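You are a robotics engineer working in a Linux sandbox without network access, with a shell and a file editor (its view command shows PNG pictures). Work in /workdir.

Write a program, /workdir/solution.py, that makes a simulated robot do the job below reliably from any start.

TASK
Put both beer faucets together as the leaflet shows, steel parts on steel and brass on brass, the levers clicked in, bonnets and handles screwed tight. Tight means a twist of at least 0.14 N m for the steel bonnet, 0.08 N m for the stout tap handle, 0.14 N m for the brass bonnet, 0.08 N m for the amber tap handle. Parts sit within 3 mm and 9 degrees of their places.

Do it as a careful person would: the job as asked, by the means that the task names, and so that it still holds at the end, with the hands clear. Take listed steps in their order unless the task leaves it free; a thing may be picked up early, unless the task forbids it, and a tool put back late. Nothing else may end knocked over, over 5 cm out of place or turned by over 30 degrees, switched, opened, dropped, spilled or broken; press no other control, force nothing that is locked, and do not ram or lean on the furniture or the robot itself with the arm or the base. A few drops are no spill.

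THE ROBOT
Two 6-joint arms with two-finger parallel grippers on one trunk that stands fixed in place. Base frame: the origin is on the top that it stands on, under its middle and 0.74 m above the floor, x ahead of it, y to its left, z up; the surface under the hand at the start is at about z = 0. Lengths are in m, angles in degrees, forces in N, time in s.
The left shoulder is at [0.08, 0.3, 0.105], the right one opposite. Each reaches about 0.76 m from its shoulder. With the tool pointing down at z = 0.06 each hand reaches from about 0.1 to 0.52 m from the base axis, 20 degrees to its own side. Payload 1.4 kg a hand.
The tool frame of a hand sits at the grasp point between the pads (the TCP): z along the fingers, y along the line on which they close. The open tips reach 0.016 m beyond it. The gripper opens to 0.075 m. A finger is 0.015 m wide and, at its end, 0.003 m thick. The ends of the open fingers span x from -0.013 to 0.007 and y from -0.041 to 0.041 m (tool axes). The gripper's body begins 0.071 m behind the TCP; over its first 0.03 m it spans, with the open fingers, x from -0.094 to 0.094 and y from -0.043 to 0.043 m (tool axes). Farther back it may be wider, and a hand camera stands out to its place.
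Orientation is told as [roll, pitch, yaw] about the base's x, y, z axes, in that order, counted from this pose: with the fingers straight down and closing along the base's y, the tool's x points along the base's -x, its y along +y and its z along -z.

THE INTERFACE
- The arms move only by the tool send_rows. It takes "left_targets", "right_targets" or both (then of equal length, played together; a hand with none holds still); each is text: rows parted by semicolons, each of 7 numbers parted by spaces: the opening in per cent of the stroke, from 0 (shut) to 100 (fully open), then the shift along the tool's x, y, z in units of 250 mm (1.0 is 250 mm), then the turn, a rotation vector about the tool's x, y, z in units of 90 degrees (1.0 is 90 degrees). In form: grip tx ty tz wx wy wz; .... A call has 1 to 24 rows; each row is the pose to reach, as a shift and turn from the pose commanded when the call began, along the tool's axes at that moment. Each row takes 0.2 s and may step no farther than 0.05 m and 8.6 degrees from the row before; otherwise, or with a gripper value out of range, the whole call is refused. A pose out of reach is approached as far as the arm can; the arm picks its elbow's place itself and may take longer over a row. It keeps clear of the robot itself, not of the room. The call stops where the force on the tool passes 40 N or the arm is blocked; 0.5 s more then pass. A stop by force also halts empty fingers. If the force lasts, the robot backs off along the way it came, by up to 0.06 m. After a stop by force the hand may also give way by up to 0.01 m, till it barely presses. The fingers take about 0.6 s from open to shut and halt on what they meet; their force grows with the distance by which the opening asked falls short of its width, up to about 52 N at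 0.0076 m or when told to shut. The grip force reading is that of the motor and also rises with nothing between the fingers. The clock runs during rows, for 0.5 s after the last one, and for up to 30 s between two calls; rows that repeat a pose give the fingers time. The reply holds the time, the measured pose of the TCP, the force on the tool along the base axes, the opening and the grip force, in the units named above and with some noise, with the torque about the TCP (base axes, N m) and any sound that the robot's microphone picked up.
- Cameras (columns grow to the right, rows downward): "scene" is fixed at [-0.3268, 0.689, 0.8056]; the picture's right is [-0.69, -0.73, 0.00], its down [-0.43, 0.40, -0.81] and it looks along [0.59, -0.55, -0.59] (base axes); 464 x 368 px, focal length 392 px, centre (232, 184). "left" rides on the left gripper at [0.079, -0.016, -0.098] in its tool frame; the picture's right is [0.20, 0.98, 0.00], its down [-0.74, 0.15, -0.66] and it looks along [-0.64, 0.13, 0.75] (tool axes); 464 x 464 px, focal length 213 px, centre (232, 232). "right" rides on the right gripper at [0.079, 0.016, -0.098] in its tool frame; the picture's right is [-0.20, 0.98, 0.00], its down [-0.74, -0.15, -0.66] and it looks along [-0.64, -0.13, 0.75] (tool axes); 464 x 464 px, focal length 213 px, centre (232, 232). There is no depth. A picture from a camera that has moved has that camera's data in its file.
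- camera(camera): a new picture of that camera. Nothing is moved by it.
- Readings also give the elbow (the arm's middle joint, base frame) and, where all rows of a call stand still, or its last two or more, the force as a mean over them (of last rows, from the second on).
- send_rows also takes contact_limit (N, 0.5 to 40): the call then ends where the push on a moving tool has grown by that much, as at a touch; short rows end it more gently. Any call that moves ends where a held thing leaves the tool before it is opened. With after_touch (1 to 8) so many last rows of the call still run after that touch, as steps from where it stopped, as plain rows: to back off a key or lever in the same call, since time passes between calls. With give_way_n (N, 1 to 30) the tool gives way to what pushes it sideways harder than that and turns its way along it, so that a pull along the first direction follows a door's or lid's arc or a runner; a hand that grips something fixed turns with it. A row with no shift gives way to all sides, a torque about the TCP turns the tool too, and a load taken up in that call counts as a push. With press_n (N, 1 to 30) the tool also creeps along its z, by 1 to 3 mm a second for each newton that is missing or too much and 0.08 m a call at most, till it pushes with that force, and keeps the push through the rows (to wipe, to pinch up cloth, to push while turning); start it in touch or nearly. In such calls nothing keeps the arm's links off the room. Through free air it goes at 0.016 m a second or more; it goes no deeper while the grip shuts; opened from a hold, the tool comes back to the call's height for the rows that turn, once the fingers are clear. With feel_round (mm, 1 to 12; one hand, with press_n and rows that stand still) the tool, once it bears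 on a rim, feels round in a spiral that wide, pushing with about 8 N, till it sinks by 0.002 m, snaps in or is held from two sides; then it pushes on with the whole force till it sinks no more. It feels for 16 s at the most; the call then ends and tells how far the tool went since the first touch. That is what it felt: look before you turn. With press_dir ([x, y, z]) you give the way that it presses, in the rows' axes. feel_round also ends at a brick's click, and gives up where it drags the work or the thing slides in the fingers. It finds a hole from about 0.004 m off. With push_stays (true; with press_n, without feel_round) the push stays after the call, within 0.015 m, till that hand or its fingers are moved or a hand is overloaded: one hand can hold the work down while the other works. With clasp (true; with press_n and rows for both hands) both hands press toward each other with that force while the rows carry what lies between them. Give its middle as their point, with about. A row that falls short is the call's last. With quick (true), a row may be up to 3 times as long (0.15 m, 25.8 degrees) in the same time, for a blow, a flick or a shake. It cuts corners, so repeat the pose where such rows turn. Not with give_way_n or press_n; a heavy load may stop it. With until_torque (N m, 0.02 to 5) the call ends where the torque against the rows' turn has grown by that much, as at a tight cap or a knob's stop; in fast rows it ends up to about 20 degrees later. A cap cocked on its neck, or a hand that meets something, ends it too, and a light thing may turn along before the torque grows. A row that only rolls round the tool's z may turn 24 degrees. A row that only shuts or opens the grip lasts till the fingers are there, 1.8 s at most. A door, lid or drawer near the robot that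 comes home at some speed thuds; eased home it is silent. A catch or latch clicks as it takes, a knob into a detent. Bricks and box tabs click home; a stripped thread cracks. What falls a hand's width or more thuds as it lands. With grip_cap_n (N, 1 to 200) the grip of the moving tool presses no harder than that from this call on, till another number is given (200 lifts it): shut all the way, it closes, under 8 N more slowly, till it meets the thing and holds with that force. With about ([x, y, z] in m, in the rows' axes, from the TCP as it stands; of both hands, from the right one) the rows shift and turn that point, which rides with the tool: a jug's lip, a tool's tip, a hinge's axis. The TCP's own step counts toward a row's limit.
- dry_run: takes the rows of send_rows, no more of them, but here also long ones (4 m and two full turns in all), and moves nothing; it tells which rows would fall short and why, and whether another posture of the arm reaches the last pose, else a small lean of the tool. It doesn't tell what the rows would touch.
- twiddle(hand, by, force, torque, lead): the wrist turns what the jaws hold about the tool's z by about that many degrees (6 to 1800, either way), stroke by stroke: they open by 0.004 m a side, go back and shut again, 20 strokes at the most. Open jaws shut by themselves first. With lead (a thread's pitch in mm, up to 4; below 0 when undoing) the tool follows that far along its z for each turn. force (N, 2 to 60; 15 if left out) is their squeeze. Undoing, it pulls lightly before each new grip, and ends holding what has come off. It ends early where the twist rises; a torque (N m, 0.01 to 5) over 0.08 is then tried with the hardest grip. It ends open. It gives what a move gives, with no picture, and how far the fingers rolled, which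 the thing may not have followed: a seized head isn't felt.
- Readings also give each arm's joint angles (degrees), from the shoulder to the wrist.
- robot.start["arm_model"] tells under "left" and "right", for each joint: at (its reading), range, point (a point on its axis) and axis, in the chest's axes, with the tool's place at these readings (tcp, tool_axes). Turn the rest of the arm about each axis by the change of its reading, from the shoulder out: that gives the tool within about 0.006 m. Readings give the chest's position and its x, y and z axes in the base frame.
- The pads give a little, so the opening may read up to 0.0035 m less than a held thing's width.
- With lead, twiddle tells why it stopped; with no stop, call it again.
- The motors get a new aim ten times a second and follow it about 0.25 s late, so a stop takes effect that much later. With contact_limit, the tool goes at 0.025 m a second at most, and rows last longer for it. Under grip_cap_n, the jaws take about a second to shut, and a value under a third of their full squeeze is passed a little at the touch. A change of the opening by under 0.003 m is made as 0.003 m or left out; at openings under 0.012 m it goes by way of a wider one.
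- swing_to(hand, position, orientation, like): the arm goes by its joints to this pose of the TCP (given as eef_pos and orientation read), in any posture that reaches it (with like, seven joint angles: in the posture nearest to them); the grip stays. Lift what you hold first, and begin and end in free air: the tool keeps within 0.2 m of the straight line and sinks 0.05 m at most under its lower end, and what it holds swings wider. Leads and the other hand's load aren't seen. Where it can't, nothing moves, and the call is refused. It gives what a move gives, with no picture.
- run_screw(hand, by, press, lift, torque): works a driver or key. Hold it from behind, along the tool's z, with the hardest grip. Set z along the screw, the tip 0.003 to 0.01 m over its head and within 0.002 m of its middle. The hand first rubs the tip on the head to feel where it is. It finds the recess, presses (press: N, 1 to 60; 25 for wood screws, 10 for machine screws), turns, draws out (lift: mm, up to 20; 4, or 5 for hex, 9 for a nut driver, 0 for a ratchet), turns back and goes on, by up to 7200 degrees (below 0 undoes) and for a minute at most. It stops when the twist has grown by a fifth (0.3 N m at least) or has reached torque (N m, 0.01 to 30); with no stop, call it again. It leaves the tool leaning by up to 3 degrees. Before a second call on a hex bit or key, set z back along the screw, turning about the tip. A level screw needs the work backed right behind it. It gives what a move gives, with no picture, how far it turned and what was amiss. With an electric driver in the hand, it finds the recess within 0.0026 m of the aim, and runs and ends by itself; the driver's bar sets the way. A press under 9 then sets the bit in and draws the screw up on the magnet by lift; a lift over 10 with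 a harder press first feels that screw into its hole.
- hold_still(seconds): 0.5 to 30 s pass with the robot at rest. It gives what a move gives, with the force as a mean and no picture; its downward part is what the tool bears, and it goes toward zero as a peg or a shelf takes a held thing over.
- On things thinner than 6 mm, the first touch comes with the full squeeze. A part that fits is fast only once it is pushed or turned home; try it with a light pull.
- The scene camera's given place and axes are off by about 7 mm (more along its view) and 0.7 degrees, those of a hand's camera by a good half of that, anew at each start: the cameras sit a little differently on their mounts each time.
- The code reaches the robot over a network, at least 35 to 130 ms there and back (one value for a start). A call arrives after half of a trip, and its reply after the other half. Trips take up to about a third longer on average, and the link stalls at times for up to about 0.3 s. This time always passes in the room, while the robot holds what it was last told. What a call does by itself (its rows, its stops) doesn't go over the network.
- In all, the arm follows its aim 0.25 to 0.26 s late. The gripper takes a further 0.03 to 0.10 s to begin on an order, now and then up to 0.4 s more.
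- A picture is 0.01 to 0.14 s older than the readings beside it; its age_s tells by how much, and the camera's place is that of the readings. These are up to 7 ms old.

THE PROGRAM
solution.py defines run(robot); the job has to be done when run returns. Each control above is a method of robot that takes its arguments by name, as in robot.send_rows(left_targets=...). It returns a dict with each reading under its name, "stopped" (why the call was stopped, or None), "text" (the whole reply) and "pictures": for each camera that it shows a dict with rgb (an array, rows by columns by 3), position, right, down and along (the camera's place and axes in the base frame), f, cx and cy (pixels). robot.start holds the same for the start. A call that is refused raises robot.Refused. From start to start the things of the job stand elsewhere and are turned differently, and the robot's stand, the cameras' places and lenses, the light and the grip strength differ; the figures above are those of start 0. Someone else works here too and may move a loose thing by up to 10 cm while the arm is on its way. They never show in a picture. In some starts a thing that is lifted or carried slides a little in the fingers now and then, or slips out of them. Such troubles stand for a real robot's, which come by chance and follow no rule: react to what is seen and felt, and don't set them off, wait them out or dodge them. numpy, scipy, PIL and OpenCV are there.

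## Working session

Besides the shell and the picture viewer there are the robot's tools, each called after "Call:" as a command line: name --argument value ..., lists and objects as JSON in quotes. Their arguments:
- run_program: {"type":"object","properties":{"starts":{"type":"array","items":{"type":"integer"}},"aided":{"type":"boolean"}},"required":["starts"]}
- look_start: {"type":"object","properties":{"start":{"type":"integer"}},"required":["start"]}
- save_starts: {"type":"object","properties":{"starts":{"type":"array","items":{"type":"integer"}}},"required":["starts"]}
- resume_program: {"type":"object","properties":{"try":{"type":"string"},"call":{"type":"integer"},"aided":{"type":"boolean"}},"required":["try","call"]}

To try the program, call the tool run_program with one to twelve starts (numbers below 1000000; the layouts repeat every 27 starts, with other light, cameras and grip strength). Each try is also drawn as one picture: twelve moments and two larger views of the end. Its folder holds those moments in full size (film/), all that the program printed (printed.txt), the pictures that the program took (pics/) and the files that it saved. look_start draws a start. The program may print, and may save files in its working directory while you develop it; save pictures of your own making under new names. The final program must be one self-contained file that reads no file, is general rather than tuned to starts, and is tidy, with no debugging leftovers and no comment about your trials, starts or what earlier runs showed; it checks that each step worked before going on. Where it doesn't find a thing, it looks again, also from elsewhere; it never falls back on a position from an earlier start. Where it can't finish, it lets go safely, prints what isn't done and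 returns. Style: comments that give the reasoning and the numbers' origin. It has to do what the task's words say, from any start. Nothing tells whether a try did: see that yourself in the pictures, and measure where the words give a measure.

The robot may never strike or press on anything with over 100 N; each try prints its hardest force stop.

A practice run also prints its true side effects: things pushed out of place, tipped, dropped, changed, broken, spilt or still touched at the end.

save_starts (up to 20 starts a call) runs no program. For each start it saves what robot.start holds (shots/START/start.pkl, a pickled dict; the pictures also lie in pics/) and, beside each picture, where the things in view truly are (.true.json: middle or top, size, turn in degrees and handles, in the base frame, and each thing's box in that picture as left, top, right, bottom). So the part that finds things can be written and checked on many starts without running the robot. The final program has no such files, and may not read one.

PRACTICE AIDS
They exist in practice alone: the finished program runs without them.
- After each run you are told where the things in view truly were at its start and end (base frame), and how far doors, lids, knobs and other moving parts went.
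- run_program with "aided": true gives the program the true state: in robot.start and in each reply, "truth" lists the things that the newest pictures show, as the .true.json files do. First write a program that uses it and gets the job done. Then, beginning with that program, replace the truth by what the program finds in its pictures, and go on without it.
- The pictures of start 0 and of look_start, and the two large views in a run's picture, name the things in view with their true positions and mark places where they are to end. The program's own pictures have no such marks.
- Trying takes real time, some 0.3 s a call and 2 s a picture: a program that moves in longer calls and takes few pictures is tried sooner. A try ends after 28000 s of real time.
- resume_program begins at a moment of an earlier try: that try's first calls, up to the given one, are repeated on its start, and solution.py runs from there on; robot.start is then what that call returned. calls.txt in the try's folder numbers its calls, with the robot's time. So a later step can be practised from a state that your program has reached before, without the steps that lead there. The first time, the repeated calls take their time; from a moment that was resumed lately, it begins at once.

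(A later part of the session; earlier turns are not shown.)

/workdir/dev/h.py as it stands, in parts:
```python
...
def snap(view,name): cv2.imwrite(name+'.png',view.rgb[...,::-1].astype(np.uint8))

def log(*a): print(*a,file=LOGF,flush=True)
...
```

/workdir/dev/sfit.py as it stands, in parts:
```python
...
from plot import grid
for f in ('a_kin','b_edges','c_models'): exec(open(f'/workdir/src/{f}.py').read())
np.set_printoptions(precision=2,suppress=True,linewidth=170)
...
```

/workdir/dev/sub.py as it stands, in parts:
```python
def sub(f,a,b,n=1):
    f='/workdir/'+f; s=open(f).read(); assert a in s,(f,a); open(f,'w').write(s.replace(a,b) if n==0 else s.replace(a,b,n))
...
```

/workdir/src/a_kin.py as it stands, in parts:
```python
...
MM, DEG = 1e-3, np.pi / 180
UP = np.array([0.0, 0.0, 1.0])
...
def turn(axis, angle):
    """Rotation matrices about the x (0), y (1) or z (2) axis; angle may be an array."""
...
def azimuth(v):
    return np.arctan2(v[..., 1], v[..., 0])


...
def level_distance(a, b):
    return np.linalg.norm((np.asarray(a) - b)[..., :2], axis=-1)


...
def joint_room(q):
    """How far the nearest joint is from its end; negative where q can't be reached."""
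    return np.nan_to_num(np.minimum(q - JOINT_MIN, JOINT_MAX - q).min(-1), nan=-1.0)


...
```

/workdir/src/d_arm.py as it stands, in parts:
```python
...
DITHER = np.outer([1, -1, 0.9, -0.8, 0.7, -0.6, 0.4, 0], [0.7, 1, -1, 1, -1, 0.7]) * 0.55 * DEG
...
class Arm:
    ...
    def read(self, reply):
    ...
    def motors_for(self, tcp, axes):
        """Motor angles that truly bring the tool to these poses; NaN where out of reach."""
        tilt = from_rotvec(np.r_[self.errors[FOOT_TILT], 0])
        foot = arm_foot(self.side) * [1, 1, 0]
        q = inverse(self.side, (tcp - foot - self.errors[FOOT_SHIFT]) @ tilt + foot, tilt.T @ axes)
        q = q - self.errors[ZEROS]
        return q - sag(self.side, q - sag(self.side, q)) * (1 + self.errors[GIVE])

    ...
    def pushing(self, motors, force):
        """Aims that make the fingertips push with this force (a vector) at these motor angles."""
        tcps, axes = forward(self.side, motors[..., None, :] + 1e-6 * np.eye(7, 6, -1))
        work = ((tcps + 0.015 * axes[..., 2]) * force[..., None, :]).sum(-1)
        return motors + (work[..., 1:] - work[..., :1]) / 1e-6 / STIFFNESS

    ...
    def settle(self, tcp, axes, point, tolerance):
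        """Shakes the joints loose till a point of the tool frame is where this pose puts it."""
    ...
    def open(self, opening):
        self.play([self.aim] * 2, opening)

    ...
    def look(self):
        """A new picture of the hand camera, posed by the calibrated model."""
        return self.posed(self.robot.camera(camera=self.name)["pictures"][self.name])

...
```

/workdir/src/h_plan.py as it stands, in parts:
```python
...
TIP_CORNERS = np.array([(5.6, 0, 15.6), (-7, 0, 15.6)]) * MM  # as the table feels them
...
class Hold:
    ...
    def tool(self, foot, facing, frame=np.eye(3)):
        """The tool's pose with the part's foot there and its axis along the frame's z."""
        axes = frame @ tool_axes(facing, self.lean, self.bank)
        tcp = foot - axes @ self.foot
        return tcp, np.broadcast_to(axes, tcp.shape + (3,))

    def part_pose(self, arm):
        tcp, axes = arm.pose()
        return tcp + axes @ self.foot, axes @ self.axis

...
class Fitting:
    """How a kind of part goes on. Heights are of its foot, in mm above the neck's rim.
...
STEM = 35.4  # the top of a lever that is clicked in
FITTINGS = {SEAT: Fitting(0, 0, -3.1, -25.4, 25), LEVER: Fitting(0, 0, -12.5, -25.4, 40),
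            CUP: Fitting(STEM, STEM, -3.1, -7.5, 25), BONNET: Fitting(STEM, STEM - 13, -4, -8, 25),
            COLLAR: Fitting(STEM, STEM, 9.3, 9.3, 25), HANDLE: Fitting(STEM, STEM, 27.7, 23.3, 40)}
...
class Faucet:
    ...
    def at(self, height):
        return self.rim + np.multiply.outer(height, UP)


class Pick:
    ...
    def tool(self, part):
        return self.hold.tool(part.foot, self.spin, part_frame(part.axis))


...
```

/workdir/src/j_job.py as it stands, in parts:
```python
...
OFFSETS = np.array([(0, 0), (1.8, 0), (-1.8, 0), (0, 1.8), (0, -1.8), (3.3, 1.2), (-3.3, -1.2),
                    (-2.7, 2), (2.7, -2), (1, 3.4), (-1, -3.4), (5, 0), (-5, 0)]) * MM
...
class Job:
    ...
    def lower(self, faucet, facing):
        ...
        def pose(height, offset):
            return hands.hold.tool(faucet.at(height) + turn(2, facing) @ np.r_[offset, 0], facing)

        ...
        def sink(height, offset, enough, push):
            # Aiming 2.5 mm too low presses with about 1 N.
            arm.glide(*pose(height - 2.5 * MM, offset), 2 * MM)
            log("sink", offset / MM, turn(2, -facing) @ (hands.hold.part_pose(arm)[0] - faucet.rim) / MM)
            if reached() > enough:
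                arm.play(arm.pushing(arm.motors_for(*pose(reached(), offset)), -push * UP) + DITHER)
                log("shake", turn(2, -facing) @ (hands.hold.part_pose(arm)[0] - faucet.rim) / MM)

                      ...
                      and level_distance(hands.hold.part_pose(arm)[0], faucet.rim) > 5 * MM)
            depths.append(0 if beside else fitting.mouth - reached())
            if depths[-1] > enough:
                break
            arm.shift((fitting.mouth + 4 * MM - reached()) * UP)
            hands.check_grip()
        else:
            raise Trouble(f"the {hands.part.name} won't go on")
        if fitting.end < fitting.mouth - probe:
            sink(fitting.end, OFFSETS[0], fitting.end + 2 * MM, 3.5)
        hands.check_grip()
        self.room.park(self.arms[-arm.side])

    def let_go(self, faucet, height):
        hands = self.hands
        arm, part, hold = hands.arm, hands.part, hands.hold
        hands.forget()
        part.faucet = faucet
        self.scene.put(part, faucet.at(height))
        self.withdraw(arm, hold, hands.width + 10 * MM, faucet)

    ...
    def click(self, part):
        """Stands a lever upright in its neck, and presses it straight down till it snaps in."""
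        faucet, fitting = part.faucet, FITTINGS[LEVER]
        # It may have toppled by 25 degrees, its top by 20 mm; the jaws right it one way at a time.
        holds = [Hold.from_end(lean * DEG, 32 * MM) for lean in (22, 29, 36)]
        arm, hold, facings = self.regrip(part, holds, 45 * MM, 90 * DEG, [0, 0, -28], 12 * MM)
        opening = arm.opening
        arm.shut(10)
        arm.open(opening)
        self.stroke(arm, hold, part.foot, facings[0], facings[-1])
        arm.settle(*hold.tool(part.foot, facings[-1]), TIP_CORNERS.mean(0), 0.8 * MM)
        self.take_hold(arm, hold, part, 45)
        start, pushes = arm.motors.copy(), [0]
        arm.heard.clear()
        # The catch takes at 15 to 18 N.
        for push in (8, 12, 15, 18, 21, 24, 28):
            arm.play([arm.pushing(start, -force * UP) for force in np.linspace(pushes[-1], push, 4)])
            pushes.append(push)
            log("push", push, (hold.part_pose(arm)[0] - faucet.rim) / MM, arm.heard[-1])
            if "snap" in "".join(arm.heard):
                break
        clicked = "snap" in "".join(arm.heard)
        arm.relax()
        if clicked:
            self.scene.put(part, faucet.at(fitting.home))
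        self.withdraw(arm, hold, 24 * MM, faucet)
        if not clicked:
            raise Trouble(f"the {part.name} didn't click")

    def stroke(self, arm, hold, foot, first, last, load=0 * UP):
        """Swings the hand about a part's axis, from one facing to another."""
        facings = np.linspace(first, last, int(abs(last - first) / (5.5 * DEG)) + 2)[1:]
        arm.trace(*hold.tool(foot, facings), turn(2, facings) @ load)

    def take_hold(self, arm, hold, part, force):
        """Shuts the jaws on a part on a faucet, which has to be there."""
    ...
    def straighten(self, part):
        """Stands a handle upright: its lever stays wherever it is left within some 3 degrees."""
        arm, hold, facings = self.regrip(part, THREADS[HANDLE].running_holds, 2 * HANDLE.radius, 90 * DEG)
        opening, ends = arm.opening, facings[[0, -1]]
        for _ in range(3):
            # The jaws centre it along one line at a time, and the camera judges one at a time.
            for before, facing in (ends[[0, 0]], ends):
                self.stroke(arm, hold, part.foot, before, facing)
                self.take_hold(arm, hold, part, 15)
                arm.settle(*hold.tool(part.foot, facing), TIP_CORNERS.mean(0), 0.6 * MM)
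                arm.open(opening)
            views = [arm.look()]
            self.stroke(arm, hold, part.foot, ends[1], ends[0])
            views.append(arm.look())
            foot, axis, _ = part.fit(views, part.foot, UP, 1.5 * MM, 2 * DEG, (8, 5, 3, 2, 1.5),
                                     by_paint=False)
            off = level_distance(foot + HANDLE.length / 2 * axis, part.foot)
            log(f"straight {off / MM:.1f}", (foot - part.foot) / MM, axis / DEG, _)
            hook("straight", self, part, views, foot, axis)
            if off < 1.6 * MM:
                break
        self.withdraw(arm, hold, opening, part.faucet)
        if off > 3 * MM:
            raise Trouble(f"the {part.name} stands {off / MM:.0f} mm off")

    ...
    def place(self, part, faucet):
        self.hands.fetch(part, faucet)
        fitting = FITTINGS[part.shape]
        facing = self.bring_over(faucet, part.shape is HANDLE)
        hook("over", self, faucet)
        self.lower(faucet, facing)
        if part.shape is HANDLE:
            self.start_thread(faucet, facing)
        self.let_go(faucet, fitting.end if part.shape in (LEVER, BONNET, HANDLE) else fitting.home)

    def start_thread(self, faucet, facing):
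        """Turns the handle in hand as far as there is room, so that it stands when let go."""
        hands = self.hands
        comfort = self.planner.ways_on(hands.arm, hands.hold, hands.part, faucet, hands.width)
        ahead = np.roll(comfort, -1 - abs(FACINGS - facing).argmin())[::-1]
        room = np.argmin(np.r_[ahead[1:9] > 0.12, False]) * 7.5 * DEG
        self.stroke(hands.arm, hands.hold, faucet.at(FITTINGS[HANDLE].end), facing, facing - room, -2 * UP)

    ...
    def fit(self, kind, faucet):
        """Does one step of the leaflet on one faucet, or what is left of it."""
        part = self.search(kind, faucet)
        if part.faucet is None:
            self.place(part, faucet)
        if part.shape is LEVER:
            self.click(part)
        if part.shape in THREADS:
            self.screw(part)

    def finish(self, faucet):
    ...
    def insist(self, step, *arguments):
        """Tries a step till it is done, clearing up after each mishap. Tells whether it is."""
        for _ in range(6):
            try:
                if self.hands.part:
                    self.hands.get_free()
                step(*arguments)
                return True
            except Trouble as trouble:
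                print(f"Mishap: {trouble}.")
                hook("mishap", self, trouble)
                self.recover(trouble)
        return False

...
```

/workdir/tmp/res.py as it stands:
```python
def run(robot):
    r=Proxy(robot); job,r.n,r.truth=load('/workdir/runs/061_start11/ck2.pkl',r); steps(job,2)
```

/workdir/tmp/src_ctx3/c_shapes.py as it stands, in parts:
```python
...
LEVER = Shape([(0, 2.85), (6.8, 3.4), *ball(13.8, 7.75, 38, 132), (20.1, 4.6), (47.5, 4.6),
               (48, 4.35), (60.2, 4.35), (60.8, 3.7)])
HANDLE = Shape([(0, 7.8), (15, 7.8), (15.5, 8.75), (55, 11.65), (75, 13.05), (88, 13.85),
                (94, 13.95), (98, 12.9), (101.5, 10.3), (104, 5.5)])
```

View /workdir/tmp/m3.png

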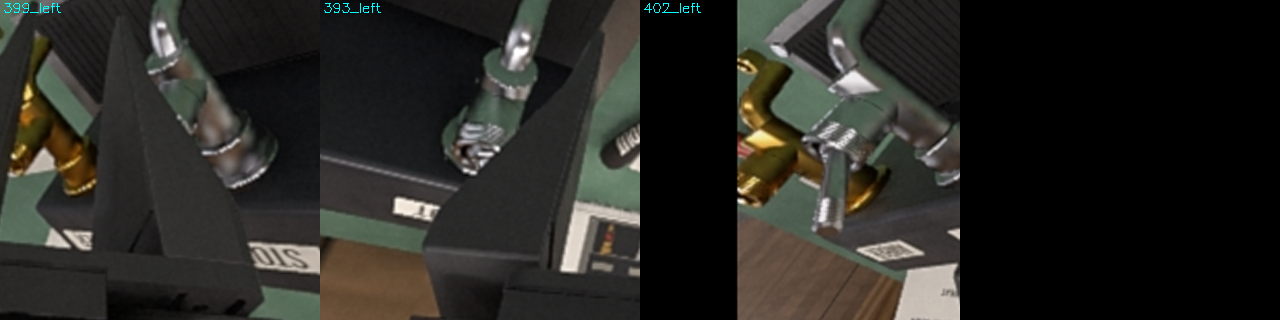

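View /workdir/tmp/m.png

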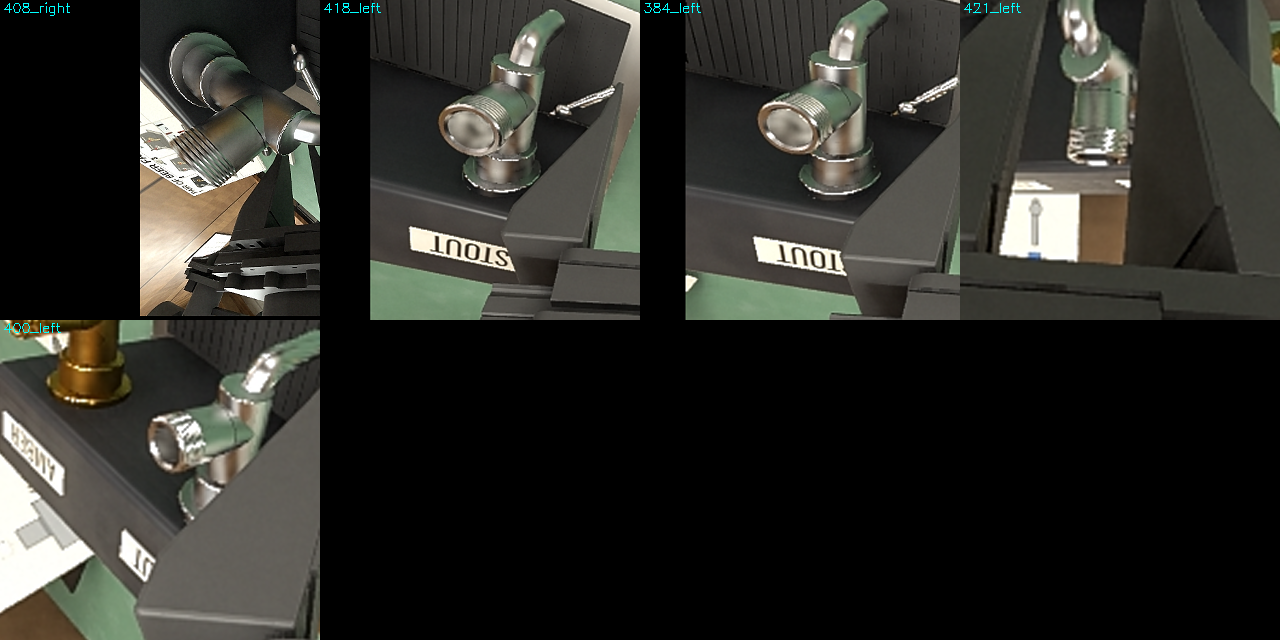

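```bash
cd /workdir; cat dev/res.sh dev/mk.sh; cat > dev/x8.py <<'E'
TR=[None]
_play=Arm.play
def play(arm,aims,opening=None,**k):
    w=_play(arm,aims,opening,**k)
    if TR[0]:
        name,f=TR[0]; r=arm.robot; t=[t for t in r.seen if t['name']==name]
        log('  ',r.n,sys._getframe(1).f_code.co_name,sys._getframe(2).f_code.co_name,'w%.1f'%(arm.width/MM),(arm.pose()[0]-f.rim)/MM,'f%.0f'%(azimuth(-arm.pose()[1][:,0])/DEG),*[(t['centre'],t['tilt'],t['yaw']) for t in t],arm.heard[-1],w)
    return w
Arm.play=play
_lower=Job.lower
def lower(job,faucet,facing):
    job.scene.robot.camera(camera='scene'); job.hands.arm.look(); TR[0]=(job.hands.part.name,faucet); _lower(job,faucet,facing)
    h=job.hands; arm=h.arm
    for push in (2,4,6,8):
        base=arm.motors_for(*h.hold.tool(faucet.at(-15*MM),facing))
        arm.play(arm.pushing(base,-push*UP)+DITHER)
        log('PRESS',push,turn(2,-facing)@(h.hold.part_pose(arm)[0]-faucet.rim)/MM,'room',joint_room(arm.aim)/DEG,'tilt',np.arccos(h.hold.part_pose(arm)[1][2])/DEG)
Job.lower=lower
def rec(job,t): TR[0]=None; [snap(a.look(),'mis'+a.name) for a in job.arms.values()]; raise Halt
Job.recover=rec
_steps=steps
def steps(job,first): _steps(job,first,first+2)
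E
dev/res.sh 061_start11 2 dev/x8.py
```

```text
#!/bin/bash
# res.sh TRY N [extra file]: build a solution that resumes from checkpoint N of that try
cd /workdir; cat > tmp/res.py <<EOT
def run(robot):
    r=Proxy(robot); job,r.n,r.truth=load('/workdir/runs/$1/ck$2.pkl',r); steps(job,$2)
EOT
dev/mk.sh dev/r1.py tmp/res.py $3; grep "^CK $2 " runs/$1/log.txt
#!/bin/bash
cd /workdir; cat src/*.py dev/h.py "$@" > solution.py
CK 2 281
```

Call:
resume_program --try "061_start11" --call 281 --aided true

```text
start 11: the program ran to its end; ended at 647 s after 133 calls; force stops 0; side effects: none; picture: runs/063_start11/film.png
truly, at the start (base frame, m): steel collar middle [0.195, 0.229, 0.007], turned 122.0 degrees; bearing cup middle [0.466, -0.154, 0.006], turned 61.0 degrees; steel lever middle [0.435, -0.138, 0.007], turned -87.0 degrees; steel bonnet middle [0.089, -0.121, 0.009], turned -92.0 degrees; stout tap handle middle [0.391, 0.25, 0.011], turned -1.0 degrees; brass lever middle [0.214, 0.121, 0.007], turned -14.0 degrees; drying board middle [0.36, -0.305, 0.014], turned -90.0 degrees; drying board middle [0.338, 0.207, 0.014], turned -83.0 degrees; leaflet middle [0.598, 0.325, 0.133], turned -76.0 degrees; faucet parts card middle [0.61, -0.347, 0.142], turned -106.0 degrees
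truly, at the end (base frame, m): steel collar middle [0.195, 0.229, 0.007], turned 122.0 degrees; bearing cup middle [0.466, -0.154, 0.006], turned 61.0 degrees; brass collar middle [0.119, -0.363, 0.007], turned -94.0 degrees; steel lever middle [0.235, 0.01, 0.136], turned -114.0 degrees; steel bonnet middle [0.089, -0.121, 0.009], turned -92.0 degrees; stout tap handle middle [0.391, 0.25, 0.011], turned -1.0 degrees; brass lever middle [0.235, -0.11, 0.136], turned 151.0 degrees; drying board middle [0.36, -0.305, 0.014], turned -90.0 degrees; faucet parts card middle [0.61, -0.347, 0.142], turned -106.0 degrees; drying board middle [0.338, 0.207, 0.014], turned -83.0 degrees
```

```bash
cd /workdir; cut -c1-170 runs/063_start11/log.txt
```

```text
===== 2 lever steel call 281 t 437.0
steel lever right lean 64 merit 0.41 
refit steel lever [-1.61  1.23  2.84] [0.87 0.82]
refit steel lever [ 1.19 -1.62 -2.33] [0.86 0.8  0.71]
felt -0.5 seen -0.6
hold [ 0.03  0.   -0.28] [0.38]
  true hold [ -8.7  -12.55   0.88] tilt 95/94
  true over [-7.22 -7.52 -0.95] tilt 0/0
   313 trace glide w7.7 [ -8.51 -12.79  42.27] f53 ([0.235, 0.008, 0.16], 0, -115.0)  None
   314 settle hover w7.7 [ -8.82 -11.83  42.83] f53 ([0.234, 0.009, 0.16], 0, -115.0)  None
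   315 settle hover w7.7 [ -8.36 -11.62  46.06] f53 ([0.235, 0.009, 0.163], 0, -115.0)  None
   316 settle hover w7.7 [ -8.91 -11.11  46.13] f53 ([0.234, 0.011, 0.164], 1, -115.0)  None
   317 settle hover w7.7 [ -7.93 -11.01  47.53] f53 ([0.235, 0.01, 0.165], 1, -115.0)  None
   318 settle hover w7.7 [ -8.01 -10.59  48.09] f52 ([0.235, 0.011, 0.166], 1, -115.0)  None
   319 trace glide w7.7 [ -7.69 -11.26  35.72] f52 ([0.235, 0.01, 0.154], 0, -115.0)  None
sink [0. 0.] [-0.04 -0.86 -8.55]
   320 trace glide w7.7 [-7.18 -9.58 33.81] f52 ([0.236, 0.011, 0.153], 2, -114.0)  None
sink [0. 0.] [  2.25  -0.04 -10.26]
   321 sink lower w7.7 [-7.97 -9.47 32.12] f53 ([0.236, 0.011, 0.152], 3, -113.0)  None
shake [  1.13   0.58 -12.18]
   322 lower place w7.7 [-7.42 -9.92 32.16] f52 ([0.236, 0.011, 0.152], 3, -113.0)  None
PRESS 2 [  1.58  -0.18 -11.99] room 35.60348015117074 tilt 0.4117691376071557
   323 lower place w7.7 [-7.93 -9.85 26.26] f53 ([0.236, 0.011, 0.146], 3, -113.0)  None
PRESS 4 [  0.77   0.25 -18.07] room 34.93635411378556 tilt 0.30798830966388746
   324 lower place w7.7 [ -8.22 -10.09  25.88] f53 ([0.236, 0.011, 0.146], 3, -113.0)  None
PRESS 6 [  0.25   0.36 -18.49] room 34.26922807636065 tilt 0.4994562022566195
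   325 lower place w7.7 [ -8.83 -10.06  24.99] f53 ([0.236, 0.011, 0.146], 3, -113.0)  None
PRESS 8 [ -0.24   0.95 -19.42] room 33.60210203901524 tilt 0.6861474271963516
   326 follow relax w7.7 [-7.92 -9.   27.32] f53 ([0.236, 0.011, 0.146], 3, -113.0)  None
   327 open back_off w17.7 [-7.76 -9.05 27.39] f53 ([0.236, 0.011, 0.146], 3, -113.0)  None
   328 trace glide w17.7 [-28.81 -36.03  46.7 ] f53 ([0.236, 0.011, 0.146], 3, -113.0)  None
   331 follow travel w55.6 [-14.21 -17.95  77.27] f53 ([0.236, 0.011, 0.146], 3, -113.0)  None
   333 trace glide w55.6 [-3.56 -4.38 35.19] f53 ([0.236, 0.011, 0.146], 3, -113.0)  None
   334 trace stroke w55.6 [ 0.25 -5.21 35.59] f97 ([0.236, 0.011, 0.146], 3, -113.0)  None
   335 shut click w7.8 [ 1.2  -5.16 35.54] f98 ([0.235, 0.011, 0.146], 2, -114.0)  None
   336 open click w56.6 [ 1.23 -5.07 35.45] f98 ([0.235, 0.011, 0.146], 2, -114.0)  None
   337 trace stroke w56.6 [-4.36 -0.45 35.78] f8 ([0.235, 0.011, 0.146], 2, -114.0)  None
   338 shut take_hold w7.7 [-4.66 -0.12 35.67] f8 ([0.235, 0.01, 0.146], 0, -114.0)  None
   339 click fit w7.7 [-5.37 -0.2  33.1 ] f8 ([0.235, 0.01, 0.145], 0, -114.0)  None
push 8 [ -0.67  -0.08 -15.5 ] 
   340 click fit w7.7 [-5.32 -0.25 31.52] f8 ([0.235, 0.01, 0.144], 0, -114.0)  None
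push 12 [ -0.67  -0.24 -17.09] 
   341 click fit w7.7 [-5.79 -0.76 30.36] f8 ([0.235, 0.01, 0.143], 0, -114.0)  None
push 15 [ -1.29  -0.93 -18.26] 
   342 click fit w7.7 [-6.11 -0.65 22.82] f9 ([0.235, 0.011, 0.136], 2, -114.0) snap None
push 18 [ -2.27  -1.84 -25.85] snap
   343 follow relax w7.7 [-4.19  0.87 24.89] f8 ([0.235, 0.011, 0.136], 2, -114.0)  None
   344 follow relax w7.7 [-4.19  0.87 24.99] f8 ([0.235, 0.011, 0.136], 2, -114.0)  None
   345 open back_off w23.7 [-4.13  0.99 25.17] f8 ([0.235, 0.01, 0.136], 1, -114.0)  None
   346 trace glide w23.7 [-10.55  -0.22  60.3 ] f8 ([0.235, 0.01, 0.136], 1, -114.0)  None
  done [0.235, 0.01, 0.136] 1 [-5.44 -7.91 -0.1 ]
CK 3 347
===== 3 lever brass call 347 t 539.9
brass lever left lean 72 merit 0.55 
   349 follow travel w23.7 [  51.25 -361.71   68.3 ] f-10 ([0.235, 0.01, 0.136], 1, -114.0)  None
   351 follow travel w25.5 [-23.45  99.23 -69.46] f-120 ([0.235, 0.01, 0.136], 1, -114.0)  None
   354 follow travel w25.5 [  9.6  110.69 -66.3 ] f-3 ([0.235, 0.01, 0.136], 1, -114.0)  None
refit brass lever [-0.26 -0.26  0.07] [0.83 0.76]
   358 follow travel w22.5 [ -5.6  111.55 -65.18] f-15 ([0.235, 0.01, 0.136], 1, -114.0)  None
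refit brass lever [-0.18  0.38 -0.02] [0.83 0.76 0.91]
   361 trace glide w22.5 [ -8.62 113.08 -97.05] f-15 ([0.235, 0.01, 0.136], 1, -114.0)  None
   362 trace glide w22.4 [  -7.52  112.62 -110.72] f-15 ([0.235, 0.01, 0.136], 1, -114.0)  None
felt 1.1 seen 0.3
   363 trace glide w22.4 [  -8.38  112.54 -110.21] f-15 ([0.235, 0.01, 0.136], 1, -114.0)  None
   364 settle reach_down w22.5 [  -8.56  112.18 -109.98] f-15 ([0.235, 0.01, 0.136], 1, -114.0)  None
   365 settle reach_down w22.4 [  -8.8   112.17 -110.2 ] f-15 ([0.235, 0.01, 0.136], 1, -114.0)  None
   366 settle reach_down w22.4 [  -8.93  112.06 -110.19] f-15 ([0.235, 0.01, 0.136], 1, -114.0)  None
   367 settle reach_down w22.4 [  -9.19  111.92 -110.18] f-15 ([0.235, 0.01, 0.136], 1, -114.0)  None
   368 settle reach_down w22.5 [  -8.92  111.63 -110.44] f-15 ([0.235, 0.01, 0.136], 1, -114.0)  None
   369 settle reach_down w22.4 [  -9.17  111.45 -110.31] f-15 ([0.235, 0.01, 0.136], 1, -114.0)  None
   370 shut take w7.5 [  -8.95  111.47 -110.66] f-15 ([0.235, 0.01, 0.136], 1, -114.0)  None
   371 trace glide w7.5 [ -8.91 111.38 -97.61] f-15 ([0.235, 0.01, 0.136], 1, -114.0)  None
   372 trace glide w7.5 [ -9.54 111.95 -68.7 ] f-15 ([0.235, 0.01, 0.136], 1, -114.0)  None
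hold [-0.25  0.    1.5 ] [0.69]
  true hold [-5.13 -8.59  0.73] tilt 93/94
   377 follow travel w7.5 [ -11.41 -108.17   56.64] f-45 ([0.235, 0.01, 0.136], 1, -114.0)  None
  true over [-7.52 -8.47 -0.13] tilt 0/1
   382 trace glide w7.5 [-9.25 11.7  40.38] f-48 ([0.235, -0.108, 0.162], 2, 152.0)  None
   383 settle hover w7.5 [-10.54  11.58  38.97] f-49 ([0.234, -0.109, 0.16], 2, 151.0)  None
   384 settle hover w7.5 [-10.72  10.31  43.31] f-45 ([0.235, -0.109, 0.165], 1, 152.0)  None
   385 trace glide w7.5 [-10.67  10.51  28.07] f-48 ([0.234, -0.11, 0.15], 2, 152.0)  None
sink [0. 0.] [ -0.85   0.13 -12.25]
   386 trace glide w7.5 [-10.33  10.63  26.92] f-46 ([0.235, -0.11, 0.149], 0, 151.0)  None
sink [0. 0.] [ -0.36   0.3  -13.29]
   387 lower place w7.5 [-10.59  10.48  24.68] f-47 ([0.235, -0.11, 0.147], 0, 151.0)  None
PRESS 2 [ -0.5    0.05 -15.55] room 38.15692194074134 tilt 0.3683665150795311
   388 lower place w7.5 [-10.77  10.35  22.48] f-47 ([0.235, -0.11, 0.146], 0, 151.0)  None
PRESS 4 [ -0.6   -0.17 -17.77] room 37.54666900079833 tilt 0.4794160628325185
   389 lower place w7.5 [-11.13  10.37  21.39] f-47 ([0.235, -0.11, 0.145], 0, 151.0)  None
PRESS 6 [ -0.88  -0.48 -18.87] room 36.93641606081556 tilt 0.4548690698828622
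   390 lower place w7.5 [-11.1   10.31  20.74] f-47 ([0.235, -0.11, 0.145], 0, 151.0)  None
PRESS 8 [ -1.04  -0.43 -19.59] room 36.3261631209123 tilt 0.7695750991016405
   391 follow relax w7.5 [-10.54  10.45  22.48] f-44 ([0.235, -0.11, 0.145], 0, 151.0)  None
   392 open back_off w17.5 [-10.54  10.42  22.51] f-44 ([0.235, -0.11, 0.145], 0, 151.0)  None
   393 trace glide w17.5 [-37.92  38.79  29.88] f-43 ([0.235, -0.11, 0.145], 0, 151.0)  None
   396 follow travel w55.5 [-7.95 29.29 77.08] f-67 ([0.235, -0.11, 0.145], 0, 151.0)  None
   398 trace glide w55.5 [-1.21  6.57 36.86] f-67 ([0.235, -0.11, 0.145], 0, 151.0)  None
   399 settle regrip w55.5 [-2.64  6.69 37.05] f-68 ([0.235, -0.11, 0.145], 0, 151.0)  None
   400 settle regrip w55.5 [-3.21  6.04 35.9 ] f-68 ([0.235, -0.11, 0.145], 0, 151.0)  None
   401 trace stroke w55.5 [-4.53  2.84 37.34] f-23 ([0.235, -0.11, 0.145], 0, 151.0)  None
   402 shut click w8.1 [-4.79  1.9  36.8 ] f-22 ([0.235, -0.11, 0.145], 0, 151.0)  None
   403 open click w55.8 [-4.83  2.78 37.21] f-22 ([0.235, -0.11, 0.145], 0, 151.0)  None
   404 trace stroke w55.8 [ 2.5   7.09 35.65] f-112 ([0.235, -0.11, 0.145], 0, 151.0)  None
   405 settle click w55.8 [ 2.77  5.95 35.27] f-113 ([0.235, -0.11, 0.145], 0, 151.0)  None
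   406 shut take_hold w7.7 [ 3.21  6.03 32.91] f-112 ([0.235, -0.11, 0.145], 0, 151.0)  None
   407 click fit w7.7 [ 3.69  6.87 31.18] f-112 ([0.235, -0.11, 0.145], 0, 151.0)  None
push 8 [  1.11   1.47 -17.24] 
   408 click fit w7.7 [ 3.42  6.97 29.39] f-112 ([0.235, -0.11, 0.144], 1, 151.0)  None
push 12 [  0.69   1.74 -19.05] 
   409 click fit w7.7 [ 3.38  7.09 21.37] f-112 ([0.235, -0.11, 0.136], 1, 151.0) snap None
push 15 [  0.2    2.64 -27.11] snap
   410 follow relax w7.7 [ 3.63  5.5  23.  ] f-112 ([0.235, -0.11, 0.136], 1, 151.0)  None
   411 follow relax w7.7 [ 3.86  5.5  23.32] f-112 ([0.235, -0.11, 0.136], 1, 151.0)  None
   412 open back_off w23.7 [ 3.77  5.7  22.05] f-112 ([0.235, -0.11, 0.136], 1, 151.0)  None
   413 trace glide w23.7 [ 7.17 14.54 59.1 ] f-112 ([0.235, -0.11, 0.136], 1, 151.0)  None
  done [0.235, -0.11, 0.136] 1 [-7.94 -7.88 -0.1 ]
CK 4 414
```

```bash
cd /workdir; for k in 9 10 12 13; do echo "-- $k"; grep -E "straight|rel|twists" runs/061_start$k/log.txt | cut -c1-190 | tail -22; done; for k in 2 6 8; do echo "-- $k"; grep -E "straight" runs/058_start$k/log.txt | cut -c1-190 ; done
```

```text
-- 9
twists [0.33] idle 0.16 right lean 22 [60. 15.] 
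   rel (337, 110.0, 0, [0.235, -0.16, 0.132])
twists [0.33 0.32] idle 0.15 right lean 22 [60. 15.] 
   rel (337, 110.0, 0, [0.235, -0.16, 0.132])
   rel (274, -23.0, 0, [0.234, -0.041, 0.206])
twists [0.18] idle 0.12 left lean 32 [-37.5 -82.5] 
   rel (258, -62.0, 5, [0.237, -0.047, 0.207])
twists [0.18 0.26] idle 0.11 left lean 32 [-37.5 -82.5] 
   rel (255, -107.0, 5, [0.235, -0.047, 0.207])
   rel (44, 22.0, 1, [0.237, -0.16, 0.206])
twists [0.19] idle 0.15 right lean 38 [60. 15.] 
   rel (24, -20.0, 5, [0.242, -0.157, 0.206])
twists [0.19 0.22] idle 0.14 right lean 38 [60. 15.] 
   rel (24, -63.0, 4, [0.241, -0.157, 0.207])
straight 0.6 [ 0.8  -0.47  2.86] [-0.68 -0.1  57.29] [0.88 0.83]
  true straight [0.234, -0.04, 0.207] 1 -107.0
straight 2.8 [-1.25  0.83  1.68] [-1.59 -0.21 57.27] [0.83 0.85]
  true straight [0.232, -0.16, 0.207] 2 -64.0
straight 1.7 [-1.02  0.22  2.83] [-0.64  0.24 57.29] [0.81 0.79]
  true straight [0.234, -0.16, 0.207] 1 -63.0
straight 2.0 [-1.16  0.22  2.69] [-0.8   0.34 57.29] [0.83 0.81]
  true straight [0.233, -0.16, 0.207] 1 -63.0
-- 10
   rel (207, -54.0, 0, [0.185, 0.06, 0.132])
twists [0.27 0.33] idle 0.08 left lean 22 [-37.5 -82.5] 
   rel (207, -54.0, 0, [0.185, 0.06, 0.132])
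   rel (114, -120.0, 0, [0.185, -0.06, 0.132])
twists [0.29] idle 0.10 left lean 22 [-45. -90.] 
   rel (114, -120.0, 0, [0.185, -0.06, 0.132])
twists [0.29 0.32] idle 0.09 left lean 22 [-45. -90.] 
   rel (114, -120.0, 0, [0.185, -0.06, 0.132])
   rel (33, -8.0, 0, [0.186, 0.06, 0.206])
twists [0.19] idle 0.12 right lean 32 [97.5 52.5] 
   rel (16, -53.0, 4, [0.189, 0.066, 0.207])
twists [0.19 0.22] idle 0.12 right lean 32 [97.5 52.5] 
   rel (13, -98.0, 5, [0.189, 0.066, 0.207])
   rel (124, 129.0, 1, [0.187, -0.06, 0.206])
twists [0.19] idle 0.23 right lean 38 [90. 45.] 
   rel (109, 84.0, 4, [0.19, -0.056, 0.207])
twists [0.19 0.18] idle 0.23 right lean 38 [90. 45.] 
   rel (104, 40.0, 5, [0.19, -0.055, 0.207])
straight 0.4 [ 0.05 -0.43  0.69] [-0.14  0.04 57.3 ] [0.76 0.82]
  true straight [0.185, 0.06, 0.207] 0 -98.0
straight 0.6 [-0.35 -0.27  2.42] [-0.29  0.16 57.29] [0.69 0.78]
  true straight [0.185, -0.06, 0.207] 0 41.0
-- 12
   rel (83, -46.0, 0, [0.235, 0.06, 0.132])
twists [0.39 0.35] idle 0.11 left lean 22 [-22.5 -67.5] 
   rel (83, -46.0, 0, [0.235, 0.06, 0.132])
   rel (259, 21.0, 0, [0.235, -0.06, 0.132])
twists [0.28] idle 0.10 right lean 22 [82.5 37.5] 
   rel (259, 21.0, 0, [0.235, -0.06, 0.132])
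twists [0.28 0.26] idle 0.11 right lean 22 [82.5 37.5] 
   rel (259, 21.0, 0, [0.235, -0.06, 0.132])
   rel (276, -4.0, 0, [0.235, 0.059, 0.206])
twists [0.21] idle 0.11 left lean 32 [-30. -75.] 
   rel (256, -51.0, 4, [0.237, 0.053, 0.207])
twists [0.21 0.2 ] idle 0.13 left lean 32 [-30. -75.] 
   rel (255, -98.0, 4, [0.236, 0.053, 0.207])
   rel (113, 114.0, 1, [0.236, -0.059, 0.206])
twists [0.19] idle 0.06 right lean 32 [75. 30.] 
   rel (94, 70.0, 5, [0.24, -0.056, 0.207])
twists [0.19 0.22] idle 0.07 right lean 32 [75. 30.] 
   rel (93, 25.0, 5, [0.241, -0.056, 0.207])
straight 0.4 [ 0.21 -0.23  2.9 ] [-0.29 -0.19 57.29] [0.78 0.86]
  true straight [0.234, 0.06, 0.207] 1 -98.0
straight 0.5 [0.28 0.02 2.93] [ 0.17  0.28 57.29] [0.74 0.79]
  true straight [0.235, -0.06, 0.207] 0 25.0
-- 13
   rel (172, 51.0, 0, [0.235, 0.11, 0.132])
twists [0.36 0.41] idle 0.07 left lean 22 [-22.5 -67.5] 
   rel (172, 51.0, 0, [0.235, 0.11, 0.132])
   rel (235, 7.0, 0, [0.235, -0.01, 0.132])
twists [0.38] idle 0.06 left lean 22 [-37.5 -82.5] 
   rel (235, 7.0, 0, [0.235, -0.01, 0.132])
twists [0.38 0.33] idle 0.07 left lean 22 [-37.5 -82.5] 
   rel (235, 7.0, 0, [0.235, -0.01, 0.132])
   rel (260, -63.0, 0, [0.235, 0.11, 0.206])
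twists [0.19] idle 0.06 right lean 38 [90. 45.] 
   rel (245, -110.0, 4, [0.24, 0.115, 0.207])
twists [0.19 0.12] idle 0.07 right lean 38 [90. 45.] 
   rel (240, -158.0, 4, [0.238, 0.116, 0.207])
   rel (112, 44.0, 0, [0.235, -0.01, 0.206])
twists [0.22] idle 0.09 right lean 32 [82.5 37.5] 
   rel (92, 3.0, 5, [0.24, -0.005, 0.206])
twists [0.22 0.16] idle 0.09 right lean 32 [82.5 37.5] 
   rel (93, -40.0, 5, [0.24, -0.005, 0.207])
straight 0.2 [-0.18  0.36  2.17] [ 0.38 -0.44 57.29] [0.81 0.84]
  true straight [0.235, 0.11, 0.207] 0 -158.0
straight 0.3 [0.43 0.21 2.69] [-0.55  0.08 57.29] [0.77 0.73]
  true straight [0.235, -0.01, 0.207] 0 -41.0
-- 2
straight 2.2 [-0.93  0.83  2.03] [-0.16  1.19 57.28] [0.85 0.77]
  true straight [0.235, 0.111, 0.207] 1 -155.0
straight 1.0 [-1.23 -0.    2.82] [ 0.31  0.41 57.29] [0.83 0.78]
  true straight [0.234, 0.111, 0.207] 1 -156.0
straight 0.9 [-0.34  0.04  0.54] [-0.66  0.08 57.29] [0.69 0.78]
  true straight [0.234, -0.011, 0.207] 1 -34.0
-- 6
straight 0.6 [0.16 0.08 2.53] [-0.21  0.54 57.29] [0.74 0.81]
  true straight [0.234, 0.011, 0.207] 1 -25.0
straight 0.6 [ 0.19 -0.25  2.14] [ 0.09 -0.29 57.29] [0.82 0.78]
  true straight [0.235, -0.111, 0.207] 1 -72.0
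-- 8
straight 0.3 [-0.07 -0.22  0.71] [ 0.38  0.03 57.29] [0.77 0.86]
  true straight [0.235, 0.01, 0.207] 0 -18.0
straight 1.6 [-0.67  0.77  1.4 ] [-0.87 -0.2  57.29] [0.8  0.81]
  true straight [0.233, -0.11, 0.207] 1 0.0
```

```bash
cd /workdir; cat dev/sub.py; cat > tmp/e.py <<'E'
exec(open('/workdir/dev/sub.py').read())
sub('h_plan','LEVER: Fitting(0, 0, -12.5, -25.4, 40)','LEVER: Fitting(0, 0, -15.3, -25.4, 40)')
sub('j_job','''    def let_go(self, faucet, height):
''','''    def lodge(self, faucet, facing):
        """Presses the lever in hand down to its catch. Let go any higher, it might topple out."""
        arm, hold = self.hands.arm, self.hands.hold
        goal = faucet.at(FITTINGS[LEVER].end)
        # Its ball binds in the neck till pushed with some 4 N, under which the arm gives by 2.5 mm.
        for push, offset in zip((4, 6, 8, 8, 8, 8), OFFSETS[[0, 0, 2, 1, 3, 4]]):
            aims = arm.motors_for(*hold.tool(goal + turn(2, facing) @ np.r_[offset, 0], facing))
            arm.play(arm.pushing(aims, -push * UP) + DITHER)
            log("lodge", push, turn(2, -facing) @ (hold.part_pose(arm)[0] - faucet.rim) / MM)
            if push > 4 and hold.part_pose(arm)[0][2] < goal[2] - 1 * MM:
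                break

    def let_go(self, faucet, height):
''')
sub('j_job','''        if part.shape is HANDLE:
            self.start_thread(faucet, facing)
''','''        if part.shape is LEVER:
            self.lodge(faucet, facing)
        if part.shape is HANDLE:
            self.start_thread(faucet, facing)
''')
sub('j_job','''        if fitting.end < fitting.mouth - probe:
            sink(''','''        if fitting.end < fitting.mouth - probe and hands.part.shape is not LEVER:
            sink(''')
sub('j_job','''        opening, ends = arm.opening, facings[[0, -1]]
        for _ in range(3):
            # The jaws centre it along one line at a time, and the camera judges one at a time.
            for before, facing in (ends[[0, 0]], ends):
                self.stroke(arm, hold, part.foot, before, facing)
                self.take_hold(arm, hold, part, 15)
                arm.settle(*hold.tool(part.foot, facing), TIP_CORNERS.mean(0), 0.6 * MM)
''','''        opening, ends, aim = arm.opening, facings[[0, -1]], part.foot
        for _ in range(5):
            # The jaws centre it along one line at a time, and the camera judges one at a time.
            for before, facing in (ends[[0, 0]], ends):
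                self.stroke(arm, hold, part.foot, before, facing)
                self.take_hold(arm, hold, part, 15)
                arm.settle(*hold.tool(aim, facing), TIP_CORNERS.mean(0), 0.6 * MM)
''')
sub('j_job','''            off = level_distance(foot + HANDLE.length / 2 * axis, part.foot)
''','''            miss = (foot + HANDLE.length / 2 * axis - part.foot) * [1, 1, 0]
            off, aim = np.linalg.norm(miss), aim - 0.6 * miss
''')
sub('j_job','if off < 1.6 * MM:','if off < 1.2 * MM:')
sub('j_job','''        for _ in range(6):
            try:
                if self.hands.part:''','''        for _ in range(10):
            try:
                if self.hands.part:''')
sub('j_job','''        # It may have toppled by 25 degrees, its top by 20 mm; the jaws right it one way at a time.
''','''        # Wide jaws catch it even if it has toppled by 20 mm, and right it one way at a time.
''')
sub('j_job','45 * MM, 90 * DEG, [0, 0, -28], 12 * MM)','45 * MM, 90 * DEG, [0, 0, -28], 10 * MM)')
E
python3 tmp/e.py; grep -n "Hold.from_end(lean \* DEG, 32" src/j_job.py; grep -h "^hold\|^watched\|MISHAP" runs/05[68]*/log.txt runs/061*/log.txt | awk '/^hold/{gsub(/[\[\]]/," "); if ($2*$2+$4*$4>4) print; next} /MISHAP/{print}' | cut -c1-150 | grep -v "isn't where\|no hand" | head -60
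```

```text
def sub(f,a,b,n=1):
    f='/workdir/'+f; s=open(f).read(); assert a in s,(f,a); open(f,'w').write(s.replace(a,b) if n==0 else s.replace(a,b,n))
def cut(f,a,b,new):
    f='/workdir/'+f; s=open(f).read(); i=s.index(a); j=s.index(b,i) if b else len(s); open(f,'w').write(s[:i]+new+s[j:])
185:        holds = [Hold.from_end(lean * DEG, 32 * MM) for lean in (22, 29, 36)]
hold  -1.78 -0.    1.3    0.55 
MISHAP 269 the second seat wasn't in the jaws (0.0 mm) | take < fetch < place < fit 
MISHAP 306 the steel lever has left its faucet | take_hold < click < fit < insist 
MISHAP 447 the right hand was stopped: right hand out of reach, approached as far as the arm can | trace < glide < reach_down < take 
MISHAP 468 the right hand was stopped: right hand out of reach, approached as far as the arm can | trace < glide < shift < take 
MISHAP 846 the second cup wasn't in the jaws (10.8 mm) | take < fetch < place < fit 
MISHAP 901 the second cup wasn't in the jaws (10.8 mm) | take < fetch < place < fit 
MISHAP 951 the second cup wasn't in the jaws (10.8 mm) | take < fetch < place < fit 
MISHAP 1003 the second cup wasn't in the jaws (10.8 mm) | take < fetch < place < fit 
MISHAP 1059 the second cup wasn't in the jaws (10.8 mm) | take < fetch < place < fit 
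MISHAP 1113 the second cup wasn't in the jaws (10.8 mm) | take < fetch < place < fit 
MISHAP 483 the left hand was stopped: stopped in row 4 (left hand): the held thing left the tool; the commanded pose is now the measured one | trace <
hold  -3.05  0.    0.84   0.47 
MISHAP 830 the brass lever has something in the way beside it | reach_down < take < fetch < place 
hold  -0.69  0.    2.42   0.7 
hold   0.92  0.   -2.5    0.52 
MISHAP 1360 the right hand was stopped: right hand out of reach, approached as far as the arm can | trace < glide < reach_down < take 
MISHAP 1377 the right hand was stopped: right hand out of reach, approached as far as the arm can | trace < glide < reach_down < take 
MISHAP 1395 the right hand was stopped: right hand out of reach, approached as far as the arm can | trace < glide < reach_down < take 
MISHAP 1435 the right hand was stopped: right hand out of reach, approached as far as the arm can | trace < glide < reach_down < take 
MISHAP 1452 the right hand was stopped: right hand out of reach, approached as far as the arm can | trace < glide < reach_down < take 
MISHAP 1485 the right hand was stopped: right hand out of reach, approached as far as the arm can | trace < glide < reach_down < take 
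MISHAP 269 the right hand was stopped: right hand out of reach, approached as far as the arm can | trace < glide < reach_down < take 
MISHAP 287 the right hand was stopped: right hand out of reach, approached as far as the arm can | trace < glide < reach_down < take 
MISHAP 307 the right hand was stopped: right hand out of reach, approached as far as the arm can | trace < glide < reach_down < take 
MISHAP 540 the right hand was stopped: right hand out of reach, approached as far as the arm can | trace < glide < reach_down < take 
MISHAP 642 the right hand was stopped: right hand out of reach, approached as far as the arm can | trace < glide < reach_down < take 
MISHAP 814 the left hand was stopped: left hand out of reach, approached as far as the arm can | trace < glide < reach_down < take 
MISHAP 1082 the brass collar was moved | take < fetch < place < fit 
MISHAP 1544 the stout handle won't come tight | screw < fit < insist 
MISHAP 1919 the stout handle won't come tight | screw < fit < insist 
MISHAP 2180 the stout handle has left its faucet | take_hold < tighten < screw < fit 
MISHAP 358 the second seat won't go on | lower < place < fit < insist 
MISHAP 486 the left hand was stopped: left hand out of reach, approached as far as the arm can | trace < glide < reach_down < take 
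hold   1.24 -0.    2.32   0.28 
hold   0.8  0.  -2.1   0.41 
hold  -3.02 -0.    0.02   0.39 
hold  0.26 0.   2.06   0.63 
MISHAP 337 the steel lever has left its faucet | take_hold < click < fit < insist 
MISHAP 678 the brass bonnet was moved | take < fetch < place < fit 
MISHAP 344 the steel lever has left its faucet | take_hold < click < fit < insist 
hold   1.94  0.   -0.88   0.49 Traceback (most recent call last):
  File "/workdir/tmp/e.py", line 2, in <module>
    sub('h_plan','LEVER: Fitting(0, 0, -12.5, -25.4, 40)','LEVER: Fitting(0, 0, -15.3, -25.4, 40)')
    ~~~^^^^^^^^^^^^^^^^^^^^^^^^^^^^^^^^^^^^^^^^^^^^^^^^^^^^^^^^^^^^^^^^^^^^^^^^^^^^^^^^^^^^^^^^^^^^
  File "<string>", line 2, in sub
FileNotFoundError: [Errno 2] No such file or directory: '/workdir/h_plan'
```

```bash
cd /workdir; cat > dev/sub.py <<'E'
def _p(f): return '/workdir/'+(f if '.' in f else f'src/{f}.py')
def sub(f,a,b,n=1):
    f=_p(f); s=open(f).read(); assert a in s,(f,a); open(f,'w').write(s.replace(a,b) if n==0 else s.replace(a,b,n))
def cut(f,a,b,new):
    f=_p(f); s=open(f).read(); i=s.index(a); j=s.index(b,i) if b else len(s); open(f,'w').write(s[:i]+new+s[j:])
E
python3 tmp/e.py && dev/mk.sh dev/r1.py && python3 -c "import solution"
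```

```text
(no output)
```

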